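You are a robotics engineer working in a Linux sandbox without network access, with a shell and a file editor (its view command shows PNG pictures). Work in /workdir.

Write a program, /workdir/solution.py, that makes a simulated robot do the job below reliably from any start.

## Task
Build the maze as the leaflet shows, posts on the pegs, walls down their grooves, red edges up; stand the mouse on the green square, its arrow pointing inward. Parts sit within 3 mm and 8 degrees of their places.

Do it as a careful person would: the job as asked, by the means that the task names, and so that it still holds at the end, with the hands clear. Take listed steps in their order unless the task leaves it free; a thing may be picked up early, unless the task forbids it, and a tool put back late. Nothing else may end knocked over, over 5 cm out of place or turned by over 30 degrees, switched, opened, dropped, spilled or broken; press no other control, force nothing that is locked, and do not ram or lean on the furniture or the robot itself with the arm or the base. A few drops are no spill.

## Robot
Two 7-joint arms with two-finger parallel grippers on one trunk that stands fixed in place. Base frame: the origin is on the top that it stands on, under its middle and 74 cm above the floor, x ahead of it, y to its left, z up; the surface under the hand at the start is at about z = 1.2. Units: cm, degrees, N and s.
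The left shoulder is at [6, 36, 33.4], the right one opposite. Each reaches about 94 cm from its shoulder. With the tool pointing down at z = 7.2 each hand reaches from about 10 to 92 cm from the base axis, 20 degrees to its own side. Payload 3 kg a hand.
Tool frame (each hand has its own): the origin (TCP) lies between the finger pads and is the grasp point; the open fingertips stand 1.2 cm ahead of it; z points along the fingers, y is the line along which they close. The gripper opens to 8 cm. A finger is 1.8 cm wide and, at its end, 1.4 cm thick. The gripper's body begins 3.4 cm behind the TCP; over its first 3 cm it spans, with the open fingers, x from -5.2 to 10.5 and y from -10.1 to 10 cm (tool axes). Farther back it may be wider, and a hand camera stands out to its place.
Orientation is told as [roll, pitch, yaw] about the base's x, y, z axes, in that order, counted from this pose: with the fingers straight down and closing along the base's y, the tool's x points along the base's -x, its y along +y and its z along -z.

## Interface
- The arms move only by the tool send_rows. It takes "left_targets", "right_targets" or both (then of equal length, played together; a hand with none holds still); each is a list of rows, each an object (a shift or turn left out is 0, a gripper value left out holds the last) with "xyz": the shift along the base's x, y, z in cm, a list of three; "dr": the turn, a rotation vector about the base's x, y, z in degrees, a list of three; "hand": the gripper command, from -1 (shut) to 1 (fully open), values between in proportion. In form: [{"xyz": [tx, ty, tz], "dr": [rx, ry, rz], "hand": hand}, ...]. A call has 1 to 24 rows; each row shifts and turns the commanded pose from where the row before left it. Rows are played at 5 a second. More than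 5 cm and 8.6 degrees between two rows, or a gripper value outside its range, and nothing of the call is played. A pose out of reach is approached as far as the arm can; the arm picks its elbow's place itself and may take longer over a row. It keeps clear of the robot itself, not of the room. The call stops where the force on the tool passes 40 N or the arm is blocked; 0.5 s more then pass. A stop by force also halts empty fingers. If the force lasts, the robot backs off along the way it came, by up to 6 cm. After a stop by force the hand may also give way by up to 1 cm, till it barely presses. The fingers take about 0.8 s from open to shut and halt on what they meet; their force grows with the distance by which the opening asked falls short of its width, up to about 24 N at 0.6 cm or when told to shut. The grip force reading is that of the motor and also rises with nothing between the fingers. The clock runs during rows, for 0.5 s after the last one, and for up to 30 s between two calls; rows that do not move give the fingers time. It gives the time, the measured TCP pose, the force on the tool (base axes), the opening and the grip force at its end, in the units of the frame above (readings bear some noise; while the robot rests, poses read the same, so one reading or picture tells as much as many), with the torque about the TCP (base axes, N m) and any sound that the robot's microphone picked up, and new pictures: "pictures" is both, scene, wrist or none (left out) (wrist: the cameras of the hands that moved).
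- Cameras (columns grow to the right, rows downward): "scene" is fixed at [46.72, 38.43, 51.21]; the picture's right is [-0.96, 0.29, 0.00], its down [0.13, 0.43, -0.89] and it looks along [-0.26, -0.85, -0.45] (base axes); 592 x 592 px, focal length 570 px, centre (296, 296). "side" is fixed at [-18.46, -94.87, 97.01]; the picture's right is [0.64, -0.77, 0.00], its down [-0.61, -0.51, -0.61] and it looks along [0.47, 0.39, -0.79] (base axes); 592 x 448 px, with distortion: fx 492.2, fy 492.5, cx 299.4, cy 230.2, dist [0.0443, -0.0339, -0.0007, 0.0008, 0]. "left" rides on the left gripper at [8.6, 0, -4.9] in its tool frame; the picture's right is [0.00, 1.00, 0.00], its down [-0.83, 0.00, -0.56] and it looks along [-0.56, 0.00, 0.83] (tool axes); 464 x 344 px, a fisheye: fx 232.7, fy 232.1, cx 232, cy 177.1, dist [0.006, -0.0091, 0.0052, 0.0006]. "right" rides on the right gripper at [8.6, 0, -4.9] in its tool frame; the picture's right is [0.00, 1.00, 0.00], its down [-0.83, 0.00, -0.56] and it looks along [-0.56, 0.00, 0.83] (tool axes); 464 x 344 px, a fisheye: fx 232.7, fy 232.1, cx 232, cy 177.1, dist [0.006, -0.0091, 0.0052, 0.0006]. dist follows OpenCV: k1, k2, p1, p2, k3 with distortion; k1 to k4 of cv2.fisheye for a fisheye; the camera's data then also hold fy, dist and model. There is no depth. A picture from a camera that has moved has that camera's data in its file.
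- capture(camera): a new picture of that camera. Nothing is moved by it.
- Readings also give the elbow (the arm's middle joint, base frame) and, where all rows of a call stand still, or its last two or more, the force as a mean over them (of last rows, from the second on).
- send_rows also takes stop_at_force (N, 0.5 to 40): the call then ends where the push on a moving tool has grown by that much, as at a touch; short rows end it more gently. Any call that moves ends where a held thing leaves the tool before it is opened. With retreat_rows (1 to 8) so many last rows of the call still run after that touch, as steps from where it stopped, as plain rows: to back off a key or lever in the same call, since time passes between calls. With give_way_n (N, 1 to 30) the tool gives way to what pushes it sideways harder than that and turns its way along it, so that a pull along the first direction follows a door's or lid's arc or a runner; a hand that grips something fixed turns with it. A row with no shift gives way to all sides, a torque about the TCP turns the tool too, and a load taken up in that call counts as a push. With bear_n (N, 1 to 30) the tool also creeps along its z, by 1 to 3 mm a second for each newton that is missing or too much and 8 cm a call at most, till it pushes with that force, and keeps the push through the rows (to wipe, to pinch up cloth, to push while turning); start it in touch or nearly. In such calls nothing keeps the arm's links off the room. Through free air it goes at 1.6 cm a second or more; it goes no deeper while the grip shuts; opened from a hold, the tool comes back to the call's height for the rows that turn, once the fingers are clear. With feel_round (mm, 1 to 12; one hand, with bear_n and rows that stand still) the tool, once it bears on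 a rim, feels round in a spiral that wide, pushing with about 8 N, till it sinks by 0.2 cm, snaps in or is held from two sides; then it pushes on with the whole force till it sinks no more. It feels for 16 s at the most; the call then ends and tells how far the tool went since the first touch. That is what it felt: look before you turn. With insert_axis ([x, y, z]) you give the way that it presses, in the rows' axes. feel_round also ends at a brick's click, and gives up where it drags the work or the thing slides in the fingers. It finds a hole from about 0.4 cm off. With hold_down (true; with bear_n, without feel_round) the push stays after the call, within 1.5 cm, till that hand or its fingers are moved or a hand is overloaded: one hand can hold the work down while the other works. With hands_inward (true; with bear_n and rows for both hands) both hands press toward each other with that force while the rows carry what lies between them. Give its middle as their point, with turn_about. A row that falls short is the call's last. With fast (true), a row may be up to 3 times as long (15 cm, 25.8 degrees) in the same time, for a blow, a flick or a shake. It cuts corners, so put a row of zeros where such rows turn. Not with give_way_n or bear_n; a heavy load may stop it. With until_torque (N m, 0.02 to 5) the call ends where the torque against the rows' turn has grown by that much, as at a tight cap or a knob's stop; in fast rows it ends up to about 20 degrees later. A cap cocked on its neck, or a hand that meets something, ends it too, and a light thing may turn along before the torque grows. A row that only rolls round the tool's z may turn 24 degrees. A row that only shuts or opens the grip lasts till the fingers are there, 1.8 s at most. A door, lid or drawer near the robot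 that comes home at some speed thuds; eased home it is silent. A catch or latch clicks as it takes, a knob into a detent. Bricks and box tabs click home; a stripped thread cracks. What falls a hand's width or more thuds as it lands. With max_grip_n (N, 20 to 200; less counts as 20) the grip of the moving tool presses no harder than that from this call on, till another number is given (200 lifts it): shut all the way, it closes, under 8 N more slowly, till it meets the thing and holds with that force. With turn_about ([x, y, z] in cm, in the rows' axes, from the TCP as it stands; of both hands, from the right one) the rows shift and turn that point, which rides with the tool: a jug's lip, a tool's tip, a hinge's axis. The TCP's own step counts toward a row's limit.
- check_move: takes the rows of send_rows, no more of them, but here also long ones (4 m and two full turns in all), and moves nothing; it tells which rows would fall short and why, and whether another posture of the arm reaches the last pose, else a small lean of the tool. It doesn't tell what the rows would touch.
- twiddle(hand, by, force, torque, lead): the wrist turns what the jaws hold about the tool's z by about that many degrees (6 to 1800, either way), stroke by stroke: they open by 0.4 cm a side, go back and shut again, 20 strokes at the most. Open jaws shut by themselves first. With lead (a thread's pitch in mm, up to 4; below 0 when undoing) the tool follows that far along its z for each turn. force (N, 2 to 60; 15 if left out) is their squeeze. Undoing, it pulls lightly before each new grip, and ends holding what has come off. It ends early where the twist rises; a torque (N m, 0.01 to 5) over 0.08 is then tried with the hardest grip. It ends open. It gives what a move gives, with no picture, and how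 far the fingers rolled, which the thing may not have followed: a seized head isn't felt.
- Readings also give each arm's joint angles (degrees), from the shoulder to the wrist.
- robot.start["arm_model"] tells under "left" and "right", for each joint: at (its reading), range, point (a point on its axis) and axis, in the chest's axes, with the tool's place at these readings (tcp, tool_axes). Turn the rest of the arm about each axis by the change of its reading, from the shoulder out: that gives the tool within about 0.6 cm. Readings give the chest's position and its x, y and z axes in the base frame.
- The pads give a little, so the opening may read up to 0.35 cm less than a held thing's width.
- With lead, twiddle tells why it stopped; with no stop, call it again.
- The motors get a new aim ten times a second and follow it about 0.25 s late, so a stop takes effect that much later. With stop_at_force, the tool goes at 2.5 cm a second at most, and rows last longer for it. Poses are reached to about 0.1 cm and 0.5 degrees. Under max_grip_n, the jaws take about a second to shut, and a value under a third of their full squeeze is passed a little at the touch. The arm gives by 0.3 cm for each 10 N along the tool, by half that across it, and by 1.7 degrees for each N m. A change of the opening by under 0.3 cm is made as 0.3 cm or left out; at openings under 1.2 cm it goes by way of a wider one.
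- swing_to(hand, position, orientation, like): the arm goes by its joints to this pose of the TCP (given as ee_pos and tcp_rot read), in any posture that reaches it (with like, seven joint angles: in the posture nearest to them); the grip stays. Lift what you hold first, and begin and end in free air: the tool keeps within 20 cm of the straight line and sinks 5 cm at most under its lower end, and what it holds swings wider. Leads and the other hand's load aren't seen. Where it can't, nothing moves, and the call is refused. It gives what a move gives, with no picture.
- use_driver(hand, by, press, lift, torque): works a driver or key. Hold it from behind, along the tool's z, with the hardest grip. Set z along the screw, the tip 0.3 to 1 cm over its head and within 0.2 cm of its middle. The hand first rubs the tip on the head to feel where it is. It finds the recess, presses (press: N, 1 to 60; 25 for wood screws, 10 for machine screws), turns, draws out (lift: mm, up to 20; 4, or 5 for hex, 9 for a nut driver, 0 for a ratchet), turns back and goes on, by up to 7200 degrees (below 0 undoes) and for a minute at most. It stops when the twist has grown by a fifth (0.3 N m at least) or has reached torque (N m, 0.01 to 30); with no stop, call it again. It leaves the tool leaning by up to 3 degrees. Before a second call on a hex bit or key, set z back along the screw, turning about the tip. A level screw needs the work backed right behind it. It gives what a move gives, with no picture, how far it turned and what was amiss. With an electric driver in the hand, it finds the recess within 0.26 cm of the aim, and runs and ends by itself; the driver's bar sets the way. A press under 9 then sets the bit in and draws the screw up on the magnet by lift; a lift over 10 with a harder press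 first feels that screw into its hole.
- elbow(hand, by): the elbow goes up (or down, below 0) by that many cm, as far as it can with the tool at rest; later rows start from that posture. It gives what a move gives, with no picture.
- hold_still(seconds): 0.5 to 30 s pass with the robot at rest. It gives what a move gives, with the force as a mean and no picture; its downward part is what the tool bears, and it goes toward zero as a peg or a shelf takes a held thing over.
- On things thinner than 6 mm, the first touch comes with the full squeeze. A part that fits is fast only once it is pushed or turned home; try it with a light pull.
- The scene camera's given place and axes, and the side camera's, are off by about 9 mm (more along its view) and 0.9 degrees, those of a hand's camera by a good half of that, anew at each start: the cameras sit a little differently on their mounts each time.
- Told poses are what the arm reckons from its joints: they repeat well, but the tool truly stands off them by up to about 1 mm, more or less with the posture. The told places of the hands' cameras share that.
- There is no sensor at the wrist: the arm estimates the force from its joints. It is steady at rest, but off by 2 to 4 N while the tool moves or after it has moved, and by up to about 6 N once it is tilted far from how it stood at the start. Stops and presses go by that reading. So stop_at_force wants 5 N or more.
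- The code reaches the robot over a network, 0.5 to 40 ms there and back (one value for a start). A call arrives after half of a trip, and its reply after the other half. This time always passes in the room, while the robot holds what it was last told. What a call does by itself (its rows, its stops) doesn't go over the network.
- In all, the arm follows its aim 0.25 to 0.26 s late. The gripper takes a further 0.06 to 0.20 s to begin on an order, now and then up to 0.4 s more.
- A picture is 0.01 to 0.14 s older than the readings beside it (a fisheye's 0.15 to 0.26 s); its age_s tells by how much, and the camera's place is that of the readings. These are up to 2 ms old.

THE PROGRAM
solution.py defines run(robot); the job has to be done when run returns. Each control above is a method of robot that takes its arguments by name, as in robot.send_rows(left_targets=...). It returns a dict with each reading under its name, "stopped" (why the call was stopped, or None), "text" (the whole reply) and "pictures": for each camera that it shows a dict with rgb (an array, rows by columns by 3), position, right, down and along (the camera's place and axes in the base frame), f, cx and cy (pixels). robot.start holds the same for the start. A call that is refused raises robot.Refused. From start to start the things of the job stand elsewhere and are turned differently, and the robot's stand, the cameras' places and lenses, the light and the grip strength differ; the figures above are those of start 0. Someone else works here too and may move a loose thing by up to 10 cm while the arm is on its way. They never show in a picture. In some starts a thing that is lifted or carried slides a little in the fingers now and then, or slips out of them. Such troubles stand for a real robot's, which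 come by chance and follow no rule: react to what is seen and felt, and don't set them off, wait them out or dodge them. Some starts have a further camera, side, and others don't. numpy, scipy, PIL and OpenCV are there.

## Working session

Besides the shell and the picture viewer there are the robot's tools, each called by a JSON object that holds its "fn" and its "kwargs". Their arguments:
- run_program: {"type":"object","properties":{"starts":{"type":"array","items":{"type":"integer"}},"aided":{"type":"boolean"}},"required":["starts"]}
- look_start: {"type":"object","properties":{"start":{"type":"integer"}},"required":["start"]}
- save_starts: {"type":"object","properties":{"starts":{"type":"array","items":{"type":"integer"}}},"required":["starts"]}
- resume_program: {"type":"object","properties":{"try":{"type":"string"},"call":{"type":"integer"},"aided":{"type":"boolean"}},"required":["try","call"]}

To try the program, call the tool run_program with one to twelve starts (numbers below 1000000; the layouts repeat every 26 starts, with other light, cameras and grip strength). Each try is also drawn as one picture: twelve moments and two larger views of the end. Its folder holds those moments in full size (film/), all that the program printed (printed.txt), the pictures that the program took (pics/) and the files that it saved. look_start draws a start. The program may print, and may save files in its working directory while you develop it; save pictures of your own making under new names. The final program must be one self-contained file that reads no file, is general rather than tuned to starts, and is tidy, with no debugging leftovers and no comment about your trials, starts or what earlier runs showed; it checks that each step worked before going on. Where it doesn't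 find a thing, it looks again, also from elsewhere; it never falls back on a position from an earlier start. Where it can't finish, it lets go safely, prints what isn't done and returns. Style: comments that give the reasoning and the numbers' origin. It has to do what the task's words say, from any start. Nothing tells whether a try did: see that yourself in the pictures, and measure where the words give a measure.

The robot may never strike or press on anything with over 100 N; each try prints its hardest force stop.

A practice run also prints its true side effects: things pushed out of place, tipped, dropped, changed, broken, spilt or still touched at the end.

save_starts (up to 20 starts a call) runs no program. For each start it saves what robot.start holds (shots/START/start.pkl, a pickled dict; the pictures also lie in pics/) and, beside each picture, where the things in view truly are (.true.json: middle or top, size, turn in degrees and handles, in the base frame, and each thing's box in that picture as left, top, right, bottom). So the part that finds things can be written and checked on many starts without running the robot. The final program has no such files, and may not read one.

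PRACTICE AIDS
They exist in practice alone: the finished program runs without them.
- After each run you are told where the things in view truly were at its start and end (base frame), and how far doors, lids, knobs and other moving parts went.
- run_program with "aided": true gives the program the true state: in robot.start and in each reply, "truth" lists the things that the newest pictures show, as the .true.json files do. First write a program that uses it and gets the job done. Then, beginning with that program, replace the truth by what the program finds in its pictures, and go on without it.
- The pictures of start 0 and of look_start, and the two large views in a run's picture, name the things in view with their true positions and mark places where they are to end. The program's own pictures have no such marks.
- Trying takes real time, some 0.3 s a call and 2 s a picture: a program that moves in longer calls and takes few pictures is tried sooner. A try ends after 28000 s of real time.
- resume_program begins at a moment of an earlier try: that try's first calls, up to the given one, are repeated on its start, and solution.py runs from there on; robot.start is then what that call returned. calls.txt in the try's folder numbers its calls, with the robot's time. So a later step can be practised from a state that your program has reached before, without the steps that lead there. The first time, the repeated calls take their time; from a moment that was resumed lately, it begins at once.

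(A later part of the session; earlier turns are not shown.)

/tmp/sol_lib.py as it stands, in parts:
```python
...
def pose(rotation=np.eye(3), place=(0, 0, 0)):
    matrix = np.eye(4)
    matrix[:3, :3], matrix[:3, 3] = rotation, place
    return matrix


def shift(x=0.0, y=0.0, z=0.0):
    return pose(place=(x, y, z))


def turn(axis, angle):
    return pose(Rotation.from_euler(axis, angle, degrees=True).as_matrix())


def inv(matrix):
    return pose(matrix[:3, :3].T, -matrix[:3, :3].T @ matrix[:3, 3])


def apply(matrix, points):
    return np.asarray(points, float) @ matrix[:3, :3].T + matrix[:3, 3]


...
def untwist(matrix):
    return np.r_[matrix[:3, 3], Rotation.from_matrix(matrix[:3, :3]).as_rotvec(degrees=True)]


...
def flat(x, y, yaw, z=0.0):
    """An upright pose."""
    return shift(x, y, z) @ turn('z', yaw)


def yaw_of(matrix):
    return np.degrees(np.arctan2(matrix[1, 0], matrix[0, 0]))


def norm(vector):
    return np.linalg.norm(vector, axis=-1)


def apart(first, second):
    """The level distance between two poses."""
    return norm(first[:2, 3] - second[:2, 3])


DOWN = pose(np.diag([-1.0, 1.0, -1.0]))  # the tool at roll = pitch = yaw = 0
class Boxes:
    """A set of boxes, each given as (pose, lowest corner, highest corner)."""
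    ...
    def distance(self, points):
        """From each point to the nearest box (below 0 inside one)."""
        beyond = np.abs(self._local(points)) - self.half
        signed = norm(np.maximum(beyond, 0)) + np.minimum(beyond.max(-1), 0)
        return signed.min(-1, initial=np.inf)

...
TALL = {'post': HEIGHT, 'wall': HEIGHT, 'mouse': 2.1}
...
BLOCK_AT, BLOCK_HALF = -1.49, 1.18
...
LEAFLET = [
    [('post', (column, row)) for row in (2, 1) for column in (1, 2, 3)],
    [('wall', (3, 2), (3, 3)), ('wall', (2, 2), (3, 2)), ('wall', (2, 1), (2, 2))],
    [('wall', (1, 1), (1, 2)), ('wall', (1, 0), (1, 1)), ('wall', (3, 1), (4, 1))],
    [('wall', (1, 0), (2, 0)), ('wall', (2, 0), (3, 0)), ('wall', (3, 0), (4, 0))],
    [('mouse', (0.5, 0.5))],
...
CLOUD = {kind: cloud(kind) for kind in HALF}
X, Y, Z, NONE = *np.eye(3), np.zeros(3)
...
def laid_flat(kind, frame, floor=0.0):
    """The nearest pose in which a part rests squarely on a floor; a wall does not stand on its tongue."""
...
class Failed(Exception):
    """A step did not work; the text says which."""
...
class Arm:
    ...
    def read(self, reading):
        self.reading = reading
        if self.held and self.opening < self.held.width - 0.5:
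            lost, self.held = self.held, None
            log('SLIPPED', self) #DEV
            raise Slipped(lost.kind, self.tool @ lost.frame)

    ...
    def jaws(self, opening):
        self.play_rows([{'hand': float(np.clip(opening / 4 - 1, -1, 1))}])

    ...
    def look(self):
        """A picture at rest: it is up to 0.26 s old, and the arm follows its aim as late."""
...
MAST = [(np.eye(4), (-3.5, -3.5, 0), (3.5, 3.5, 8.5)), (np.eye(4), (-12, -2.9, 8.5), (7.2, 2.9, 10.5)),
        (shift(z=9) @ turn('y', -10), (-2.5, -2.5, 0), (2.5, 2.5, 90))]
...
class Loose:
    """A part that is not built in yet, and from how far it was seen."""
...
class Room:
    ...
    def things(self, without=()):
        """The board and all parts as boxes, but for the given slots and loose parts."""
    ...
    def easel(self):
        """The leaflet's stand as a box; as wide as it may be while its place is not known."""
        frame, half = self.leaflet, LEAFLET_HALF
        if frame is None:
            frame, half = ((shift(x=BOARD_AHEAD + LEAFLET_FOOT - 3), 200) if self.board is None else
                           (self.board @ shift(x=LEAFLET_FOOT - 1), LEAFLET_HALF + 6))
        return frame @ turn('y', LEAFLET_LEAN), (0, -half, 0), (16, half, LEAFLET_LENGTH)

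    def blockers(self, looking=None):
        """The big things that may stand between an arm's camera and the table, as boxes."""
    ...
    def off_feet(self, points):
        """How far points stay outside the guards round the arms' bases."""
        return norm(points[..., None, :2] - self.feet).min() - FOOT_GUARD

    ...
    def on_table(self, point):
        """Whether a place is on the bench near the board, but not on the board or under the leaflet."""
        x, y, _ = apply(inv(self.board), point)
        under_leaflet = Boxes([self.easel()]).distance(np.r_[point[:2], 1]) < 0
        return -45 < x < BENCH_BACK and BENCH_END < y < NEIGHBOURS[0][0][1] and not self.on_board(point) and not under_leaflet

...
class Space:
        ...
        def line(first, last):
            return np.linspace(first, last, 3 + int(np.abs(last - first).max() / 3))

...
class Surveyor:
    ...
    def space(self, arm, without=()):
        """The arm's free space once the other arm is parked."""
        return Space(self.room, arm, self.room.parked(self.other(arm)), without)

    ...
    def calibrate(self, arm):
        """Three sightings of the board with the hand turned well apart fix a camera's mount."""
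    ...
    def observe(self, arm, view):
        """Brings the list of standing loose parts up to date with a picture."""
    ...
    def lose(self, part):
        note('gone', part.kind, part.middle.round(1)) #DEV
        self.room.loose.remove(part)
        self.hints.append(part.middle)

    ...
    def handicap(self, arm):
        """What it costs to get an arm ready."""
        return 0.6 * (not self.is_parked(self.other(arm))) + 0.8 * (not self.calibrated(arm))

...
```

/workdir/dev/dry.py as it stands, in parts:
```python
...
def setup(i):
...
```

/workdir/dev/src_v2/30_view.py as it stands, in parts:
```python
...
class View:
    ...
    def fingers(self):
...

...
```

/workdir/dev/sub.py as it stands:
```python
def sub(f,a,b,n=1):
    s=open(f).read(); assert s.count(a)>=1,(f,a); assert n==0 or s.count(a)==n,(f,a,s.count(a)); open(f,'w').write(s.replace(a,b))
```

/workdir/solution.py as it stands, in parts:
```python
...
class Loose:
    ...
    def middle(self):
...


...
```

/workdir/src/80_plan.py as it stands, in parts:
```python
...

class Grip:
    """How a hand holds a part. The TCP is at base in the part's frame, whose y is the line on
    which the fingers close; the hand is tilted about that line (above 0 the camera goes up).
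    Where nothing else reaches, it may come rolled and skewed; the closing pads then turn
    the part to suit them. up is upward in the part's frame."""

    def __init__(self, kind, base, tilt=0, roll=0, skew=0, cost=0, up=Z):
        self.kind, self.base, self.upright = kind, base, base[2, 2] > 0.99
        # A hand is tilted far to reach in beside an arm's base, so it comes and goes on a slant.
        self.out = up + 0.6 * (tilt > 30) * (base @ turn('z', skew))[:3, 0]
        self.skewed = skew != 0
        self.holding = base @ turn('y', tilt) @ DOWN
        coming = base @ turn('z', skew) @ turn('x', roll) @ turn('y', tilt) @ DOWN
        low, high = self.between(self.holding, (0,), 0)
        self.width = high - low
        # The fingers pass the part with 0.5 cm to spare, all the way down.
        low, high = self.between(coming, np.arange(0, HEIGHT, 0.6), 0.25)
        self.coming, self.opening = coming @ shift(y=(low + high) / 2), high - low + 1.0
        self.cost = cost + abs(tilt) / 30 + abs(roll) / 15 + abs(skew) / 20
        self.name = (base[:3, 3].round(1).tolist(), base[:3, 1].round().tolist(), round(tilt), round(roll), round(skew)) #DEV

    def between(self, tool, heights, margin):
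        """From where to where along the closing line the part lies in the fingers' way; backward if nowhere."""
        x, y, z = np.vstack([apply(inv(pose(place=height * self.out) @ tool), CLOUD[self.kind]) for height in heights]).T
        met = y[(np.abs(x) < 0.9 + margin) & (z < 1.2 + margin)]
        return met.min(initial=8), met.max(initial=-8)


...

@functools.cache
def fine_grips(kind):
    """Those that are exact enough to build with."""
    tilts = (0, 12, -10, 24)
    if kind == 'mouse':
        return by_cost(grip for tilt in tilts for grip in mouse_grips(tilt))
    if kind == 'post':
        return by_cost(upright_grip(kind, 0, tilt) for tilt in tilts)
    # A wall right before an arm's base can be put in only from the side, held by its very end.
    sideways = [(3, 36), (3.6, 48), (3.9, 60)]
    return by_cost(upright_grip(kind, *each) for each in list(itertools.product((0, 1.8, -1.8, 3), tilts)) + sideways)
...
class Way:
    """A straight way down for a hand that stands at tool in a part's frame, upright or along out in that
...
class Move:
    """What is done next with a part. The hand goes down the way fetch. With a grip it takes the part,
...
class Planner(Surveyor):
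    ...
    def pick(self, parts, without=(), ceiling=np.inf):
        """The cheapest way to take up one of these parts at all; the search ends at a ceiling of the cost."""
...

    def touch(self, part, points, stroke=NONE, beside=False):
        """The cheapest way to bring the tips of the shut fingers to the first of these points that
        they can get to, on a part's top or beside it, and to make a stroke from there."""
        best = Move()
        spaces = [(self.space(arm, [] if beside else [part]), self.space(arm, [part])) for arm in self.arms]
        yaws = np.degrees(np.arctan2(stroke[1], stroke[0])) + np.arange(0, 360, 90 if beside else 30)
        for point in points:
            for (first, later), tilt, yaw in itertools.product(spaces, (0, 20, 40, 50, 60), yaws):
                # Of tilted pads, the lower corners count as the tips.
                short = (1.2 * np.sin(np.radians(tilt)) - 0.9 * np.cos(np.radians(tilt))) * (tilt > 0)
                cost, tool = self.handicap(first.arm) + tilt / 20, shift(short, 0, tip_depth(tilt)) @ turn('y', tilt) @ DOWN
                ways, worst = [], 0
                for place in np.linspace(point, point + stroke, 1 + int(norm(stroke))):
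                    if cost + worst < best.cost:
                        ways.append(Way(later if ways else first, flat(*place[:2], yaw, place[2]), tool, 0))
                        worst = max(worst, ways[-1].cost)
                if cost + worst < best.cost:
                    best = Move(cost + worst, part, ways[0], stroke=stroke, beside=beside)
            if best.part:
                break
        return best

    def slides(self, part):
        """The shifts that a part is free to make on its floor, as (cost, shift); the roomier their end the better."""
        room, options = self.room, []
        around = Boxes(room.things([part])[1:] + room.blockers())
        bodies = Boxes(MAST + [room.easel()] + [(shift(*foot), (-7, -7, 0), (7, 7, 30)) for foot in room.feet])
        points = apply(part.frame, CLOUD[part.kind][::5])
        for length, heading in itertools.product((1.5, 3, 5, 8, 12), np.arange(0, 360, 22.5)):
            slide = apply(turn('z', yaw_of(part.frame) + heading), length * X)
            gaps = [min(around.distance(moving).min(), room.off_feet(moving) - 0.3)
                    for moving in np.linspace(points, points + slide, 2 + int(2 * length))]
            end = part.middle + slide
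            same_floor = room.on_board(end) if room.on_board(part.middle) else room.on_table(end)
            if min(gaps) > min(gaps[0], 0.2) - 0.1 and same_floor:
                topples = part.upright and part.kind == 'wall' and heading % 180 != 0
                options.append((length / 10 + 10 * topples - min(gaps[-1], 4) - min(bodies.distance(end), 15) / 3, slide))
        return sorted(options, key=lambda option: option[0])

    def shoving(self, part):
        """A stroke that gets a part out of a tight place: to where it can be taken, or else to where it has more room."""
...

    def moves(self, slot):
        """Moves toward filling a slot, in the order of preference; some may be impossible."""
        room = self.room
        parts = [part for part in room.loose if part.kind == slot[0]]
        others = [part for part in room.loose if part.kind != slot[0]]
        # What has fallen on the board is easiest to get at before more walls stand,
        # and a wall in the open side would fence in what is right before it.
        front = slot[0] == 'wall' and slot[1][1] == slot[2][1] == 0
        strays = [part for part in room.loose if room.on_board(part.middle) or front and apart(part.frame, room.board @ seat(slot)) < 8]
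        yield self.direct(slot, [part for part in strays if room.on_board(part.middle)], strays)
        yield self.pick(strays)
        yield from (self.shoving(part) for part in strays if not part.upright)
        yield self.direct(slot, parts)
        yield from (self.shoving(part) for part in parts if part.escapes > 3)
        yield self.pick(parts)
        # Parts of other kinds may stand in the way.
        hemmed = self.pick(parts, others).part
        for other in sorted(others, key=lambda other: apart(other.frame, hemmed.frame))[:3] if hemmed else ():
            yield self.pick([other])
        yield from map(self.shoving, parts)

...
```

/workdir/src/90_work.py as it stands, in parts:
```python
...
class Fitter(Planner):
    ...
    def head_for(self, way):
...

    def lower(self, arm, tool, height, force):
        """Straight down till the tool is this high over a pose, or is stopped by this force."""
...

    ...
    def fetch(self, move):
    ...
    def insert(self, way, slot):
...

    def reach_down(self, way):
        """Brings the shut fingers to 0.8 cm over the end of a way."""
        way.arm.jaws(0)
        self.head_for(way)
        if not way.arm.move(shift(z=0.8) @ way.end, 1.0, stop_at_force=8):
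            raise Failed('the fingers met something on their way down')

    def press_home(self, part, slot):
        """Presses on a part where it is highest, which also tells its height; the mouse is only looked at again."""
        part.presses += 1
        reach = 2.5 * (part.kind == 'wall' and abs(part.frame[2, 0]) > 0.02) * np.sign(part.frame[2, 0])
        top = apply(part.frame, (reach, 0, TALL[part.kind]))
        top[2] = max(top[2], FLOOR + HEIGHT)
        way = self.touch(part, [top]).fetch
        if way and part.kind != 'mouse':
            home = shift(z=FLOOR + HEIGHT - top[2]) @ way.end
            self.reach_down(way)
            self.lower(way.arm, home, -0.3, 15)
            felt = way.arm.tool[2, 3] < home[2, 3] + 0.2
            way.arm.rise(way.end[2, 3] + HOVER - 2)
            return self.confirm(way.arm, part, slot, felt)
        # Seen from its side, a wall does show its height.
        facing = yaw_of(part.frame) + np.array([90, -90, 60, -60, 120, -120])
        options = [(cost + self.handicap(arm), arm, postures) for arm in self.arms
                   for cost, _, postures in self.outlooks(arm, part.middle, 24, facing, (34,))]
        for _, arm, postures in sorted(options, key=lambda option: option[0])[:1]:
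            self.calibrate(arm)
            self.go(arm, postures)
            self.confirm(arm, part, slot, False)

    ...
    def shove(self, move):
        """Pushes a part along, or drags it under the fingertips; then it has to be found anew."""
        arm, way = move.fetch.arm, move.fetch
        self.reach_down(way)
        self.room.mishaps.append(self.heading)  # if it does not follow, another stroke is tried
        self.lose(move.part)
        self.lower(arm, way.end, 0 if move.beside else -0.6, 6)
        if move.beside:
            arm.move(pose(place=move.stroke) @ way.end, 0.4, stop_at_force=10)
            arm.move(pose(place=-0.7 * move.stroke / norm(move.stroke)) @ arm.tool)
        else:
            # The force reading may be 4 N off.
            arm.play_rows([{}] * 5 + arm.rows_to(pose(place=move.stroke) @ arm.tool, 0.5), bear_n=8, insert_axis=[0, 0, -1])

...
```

```bash
cd /workdir; export OMP_NUM_THREADS=1; cp -r src /tmp/src_033; cat > /tmp/e1.py <<'EOF'
import sys; sys.path.insert(0,'dev')
from sub import sub
f='src/80_plan.py'
s=open(f).read()
a=s.index("    def touch(self, part, points"); b=s.index("    def moves(self, slot):")
s=s[:a]+'''    def touch(self, part, points, stroke=NONE, beside=False):
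        """The cheapest way to bring the tips of the shut fingers to the first of these points that
        they can get to, on a part's top or beside it, and to make a stroke from there."""
        best = Move()
        spaces = [(self.space(arm, [] if beside else [part]), self.space(arm, [part])) for arm in self.arms]
        yaws = np.degrees(np.arctan2(stroke[1], stroke[0])) + np.arange(0, 360, 90 if beside else 30)
        for point in points:
            for roll, tilt, (first, later), yaw in itertools.product((0, 15, -15), (0, 20, 40, 50, 60), spaces, yaws):
                cost, ways, worst = self.handicap(first.arm) + tilt / 20 + abs(roll) / 7, [], 0
                for place in np.linspace(point, point + stroke, 1 + int(np.ceil(norm(stroke) / 1.5))):
                    if cost + worst < best.cost:
                        ways.append(Way(later if ways else first, flat(*place[:2], yaw, place[2]), on_its_tips(tilt, roll), 0))
                        worst = max(worst, ways[-1].cost)
                if cost + worst < best.cost:
                    best = Move(cost + worst, part, ways[0], stroke=stroke, beside=beside)
            if best.part:
                break
        return best

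    def slides(self, part):
        """The shifts that a part is free to make on its floor, as (cost, shift); the roomier their end the better."""
        room, options, on_board = self.room, [], self.room.on_board(part.middle)
        around = Boxes(room.things([part])[int(on_board):] + room.blockers())
        bodies = Boxes(MAST + [room.easel()] + [(shift(*foot), (-7, -7, 0), (7, 7, 30)) for foot in room.feet])
        points = apply(part.frame, CLOUD[part.kind][::5])

        def gap(slide):
            return min(around.distance(points + slide).min(), room.off_feet(points + slide) - 0.3)

        least = min(gap(NONE), 0.2) - 0.1
        for heading in np.arange(0, 360, 11.25):
            ahead = apply(turn('z', yaw_of(part.frame) + heading), X)
            # A standing wall is so narrow that it topples if it is dragged more than about 25 degrees off its line.
            across = abs(part.frame[:3, 1] @ ahead) * (part.upright and part.kind == 'wall')
            for length in itertools.takewhile(lambda length: gap(length * ahead) > least, np.arange(0.5, 12.5, 0.5)):
                end = part.middle + length * ahead
                if length in (1.5, 3, 5, 8, 12) and (room.on_board(end) if on_board else room.on_table(end)):
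                    roominess = min(gap(length * ahead), 4) + min(bodies.distance(end), 15) / 3
                    options.append((length / 10 + (10 if across > 0.42 else 3 * across) - roominess, length * ahead))
        return sorted(options, key=lambda option: option[0])

    def strokes(self, part):
        """The moves that make a part slide, the most promising first, as (move, the part's pose after it)."""
        points, floor = apply(part.frame, CLOUD[part.kind]), self.room.floor(part.middle)
        # Dragged, it follows best if pressed in its middle; of a wall only an end may be within reach.
        spots = apply(part.frame, [(x, 0, TALL[part.kind] / 2) for x in {'post': (0,), 'wall': (0, 2, -2, 3.6, -3.6), 'mouse': (BLOCK_AT,)}[part.kind]])
        tops = [np.r_[spot[:2], points[norm(points[:, :2] - spot[:2]) < 0.9, 2].max()] for spot in spots]
        for cost, slide in self.slides(part)[:40]:
            # A push from behind is surer. The tips come down 2.1 cm from the part, 0.7 cm clear of it.
            ahead = slide / norm(slide)
            behind = part.middle + (((points - part.middle) @ ahead).min() - 2.1) * ahead
            starts = [np.r_[(behind + aside * np.cross(Z, ahead))[:2], floor + height]
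                      for height in ((0.3, 1.7) if points[:, 2].max() > floor + 3 else (0.3,)) for aside in (0, 0.5, -0.5)]
            move = self.touch(part, starts, slide + 0.7 * ahead, beside=True)
            if not move.part:
                move, cost = self.touch(part, tops, slide), cost + 2
            if move.part:
                move.cost += cost
                yield move, laid_flat(part.kind, pose(place=slide) @ part.frame, floor)

    def shoving(self, part):
        """A stroke that gets a part out of a tight place: to where it can be taken, or else to where it has more room."""
        best = Move()
        for move, frame in itertools.islice(self.strokes(part), 8):
            if move.cost < best.cost:
                there = Loose(part.kind, frame)
                onward = self.pick([there], [part], min(best.cost - move.cost, 6 if there.upright else 16))
                move.cost += onward.cost if onward.part else 20
                best = min(best, move, key=lambda each: each.cost)
        return best

'''+s[b:]
open(f,'w').write(s)
sub(f,'''class Grip:
''','''@functools.cache
def on_its_tips(tilt, roll):
    """The pose of a tool that stands on the lowest corners of its shut fingers."""
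    tool = turn('x', roll) @ turn('y', tilt) @ DOWN
    corners = apply(tool, list(itertools.product((-0.9, 0.9), (-1.4, 1.4), (1.2,))))
    return pose(place=-corners[corners[:, 2] < corners[:, 2].min() + 0.01].mean(0)) @ tool


class Grip:
''')
sub(f,"for part in strays if not part.upright)","for part in strays)")
sub(f,"yield from (self.shoving(part) for part in strays)","yield from map(self.shoving, strays)")
EOF
python /tmp/e1.py; python dev/build.py; cat > /tmp/h2.py <<'EOF'
import sys; sys.path.insert(0,'dev')
from dry import *
def resolve(P,part,tag):
    room=P.room; t=time.time(); out=[]
    for k in range(5):
        m=P.pick([part])
        if m.part: out.append('PICK %s %.1f'%(m.fetch.arm.side[0],m.cost)); break
        m=P.shoving(part)
        if not m.part: out.append('STUCK'); break
        out.append('%s %s %s %s %.1f'%('PUSH' if m.beside else 'DRAG',m.fetch.arm.side[0],m.stroke.round(1)[:2],untwist(m.fetch.end@DOWN).round(0),m.cost))
        room.loose.remove(part); part=Loose(part.kind,laid_flat(part.kind,pose(place=m.stroke*(1-0.7*m.beside/norm(m.stroke)))@part.frame,room.floor(part.middle))); room.loose.append(part)
    room.loose.remove(part)
    print(tag,' | '.join(out),'%.0fs'%(time.time()-t),flush=True)
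if __name__=='__main__':
    P=setup(19); room=P.room
    room.loose=[p for p in room.loose if p.kind=='mouse']
    room.built=[s for st in LEAFLET[:4] for s in st if s!=('wall',(1,0),(2,0))]
    for fr in (laid_flat('wall',flat(18.07,-30.24,-107,0.5)@turn('x',-90)@shift(z=-1.8)),flat(18.9,-31.9,71)):
        part=Loose('wall',fr); room.loose.append(part); resolve(P,part,'x')
EOF
timeout 550 python /tmp/h2.py
```

```text
2282 lines
x DRAG r [-3.5 11.5] [  19.  -28.    3.    3.  -21. -162.] 7.9 | PICK l 6.4 37s
x DRAG r [-0.7 12. ] [ 19. -32.   5.  12.  49. -25.] 5.9 | PICK l 1.3 69s
```

```bash
cd /workdir; export OMP_NUM_THREADS=1; cat > /tmp/e2.py <<'EOF'
import sys; sys.path.insert(0,'dev')
from sub import sub
f='src/80_plan.py'
s=open(f).read()
a=s.index("    def touch(self, part, points"); b=s.index("    def slides(self, part):")
s=s[:a]+'''    def touch(self, part, points, stroke=NONE, beside=False):
        """The cheapest way to bring the tips of the shut fingers to one of these points, on a part's
        top or beside it, and to make a stroke from there. The earlier points are preferred."""
        best = Move()
        spaces = [(self.space(arm, [] if beside else [part]), self.space(arm, [part])) for arm in self.arms]
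        yaws = np.degrees(np.arctan2(stroke[1], stroke[0])) + np.arange(0, 360, 90 if beside else 30)
        for roll, tilt, (rank, point), (first, later), yaw in itertools.product((0, 15, -15), (0, 20, 40, 50, 60), enumerate(points), spaces, yaws):
            cost, ways, worst = self.handicap(first.arm) + (tilt / 28) ** 2 + abs(roll) / 7 + rank / 4, [], 0
            for place in np.linspace(point, point + stroke, 1 + int(np.ceil(norm(stroke) / 1.5))):
                if cost + worst < best.cost:
                    ways.append(Way(later if ways else first, flat(*place[:2], yaw, place[2]), on_its_tips(tilt, roll), 0))
                    worst = max(worst, ways[-1].cost)
            if cost + worst < best.cost:
                best = Move(cost + worst, part, ways[0], stroke=stroke, beside=beside)
        return best

'''+s[b:]
open(f,'w').write(s)
f='src/90_work.py'
sub(f,'''    def reach_down(self, way):
        """Brings the shut fingers to 0.8 cm over the end of a way."""
        way.arm.jaws(0)
        self.head_for(way)
        if not way.arm.move(shift(z=0.8) @ way.end, 1.0, stop_at_force=8):
            raise Failed('the fingers met something on their way down')
''','''    def reach_down(self, arm, tool):
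        """Brings the fingers to 0.8 cm over a pose."""
        if not arm.move(shift(z=0.8) @ tool, 1.0, stop_at_force=8):
            raise Failed('the fingers met something on their way down')
''')
sub(f,'''            self.reach_down(way)
            self.lower(way.arm, home, -0.3, 15)''','''            way.arm.jaws(0)
            self.head_for(way)
            self.reach_down(way.arm, way.end)
            self.lower(way.arm, home, -0.3, 15)''')
sub(f,'''        arm, way = move.fetch.arm, move.fetch
        self.reach_down(way)
        self.room.mishaps.append(self.heading)  # if it does not follow, another stroke is tried
        self.lose(move.part)
        self.lower(arm, way.end, 0 if move.beside else -0.6, 6)
        if move.beside:
            arm.move(pose(place=move.stroke) @ way.end, 0.4, stop_at_force=10)
''','''        arm, part, planned = move.fetch.arm, move.part, move.part.frame
        self.calibrate(arm)
        arm.jaws(0)
        self.head_for(move.fetch)
        self.observe(arm, arm.look())
        if part not in self.room.loose or apart(part.frame, planned) > 0.7:
            raise Failed(f'the {part.kind} has been moved')
        tool = part.frame @ inv(planned) @ move.fetch.end
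        self.reach_down(arm, tool)
        self.room.mishaps.append(self.heading)  # if it does not follow, another stroke is tried
        self.lose(part)
        self.lower(arm, tool, 0 if move.beside else -0.6, 6)
        if move.beside:
            arm.move(pose(place=move.stroke) @ tool, 0.4, stop_at_force=10)
''')
EOF
python /tmp/e2.py; python dev/build.py; timeout 550 python /tmp/h2.py
```

```text
2286 lines
x DRAG r [-3.5 11.5] [  19.  -28.    3.    3.  -21. -162.] 8.9 | PICK l 6.4 32s
x DRAG l [-0.7 12. ] [ 20. -30.   5.  -1.  40.   3.] 5.2 | PICK l 1.3 68s
```

```bash
cd /workdir; export OMP_NUM_THREADS=1; cat > /tmp/h3.py <<'EOF'
import sys; sys.path.insert(0,'/tmp'); sys.path.insert(0,'dev')
from h2 import *
seed=int(sys.argv[1]); dice=np.random.default_rng(seed)
for n in range(30):
    i=int(dice.choice([0,1,19,4,16])); P=setup(i); room=P.room
    room.loose=[]
    room.built=[s for st in LEAFLET[:3] for s in st]+[s for s in LEAFLET[3] if dice.random()<0.4]
    kind=str(dice.choice(['wall','wall','post','mouse'],p=[.35,.35,.2,.1]))
    things=Boxes(room.things()+MAST)
    for _ in range(2000):
        x,y=dice.uniform(10,22),room.board[1,3]+dice.uniform(-24,24)
        lying=dice.random()<0.85
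        fr=laid_flat(kind,flat(x,y,dice.uniform(0,360))@turn('x',(90 if kind!='mouse' else 180)*lying)@shift(z=-TALL[kind]/2))
        pts=apply(fr,CLOUD[kind][::3])
        if things.distance(pts).min()>0.02 and room.off_feet(pts)>-0.8 and (room.off_feet(pts)<6 or things.distance(pts).min()<1.5): break
    part=Loose(kind,fr); room.loose.append(part)
    resolve(P,part,'%d %s %s yaw %.0f up %s'%(i,kind,part.middle.round(1),yaw_of(fr),fr[2,:3].round()))
EOF
cp solution.py /tmp/sol_h3.py; (timeout 3000 python /tmp/h3.py 1 > /tmp/h3_1.txt 2>&1 &) ; sleep 5; cat dev/lib.py | head -20
```

```text
import glob, pickle, numpy as np
from PIL import Image
def load(upto='99'):
    g={'log':lambda *a:None,'note':print,'keep':lambda *a:None,'dump':lambda *a:None}
    fs=[f for f in sorted(glob.glob('/workdir/src/*.py')) if f.split('/')[-1][:2]<=upto and 'dev' not in f.split('/')[-1]]
    src=''.join(open(f).read() for f in fs)
    open('/tmp/sol_lib.py','w').write(src)
    exec(compile(src,'/tmp/sol_lib.py','exec'),g)
    return g
def getview(G,f):
    d=pickle.load(open(f,'rb')); v=G['View'](d['pic'],d['tool'],d['mount'],d['opening']); v.d=d; return v
```

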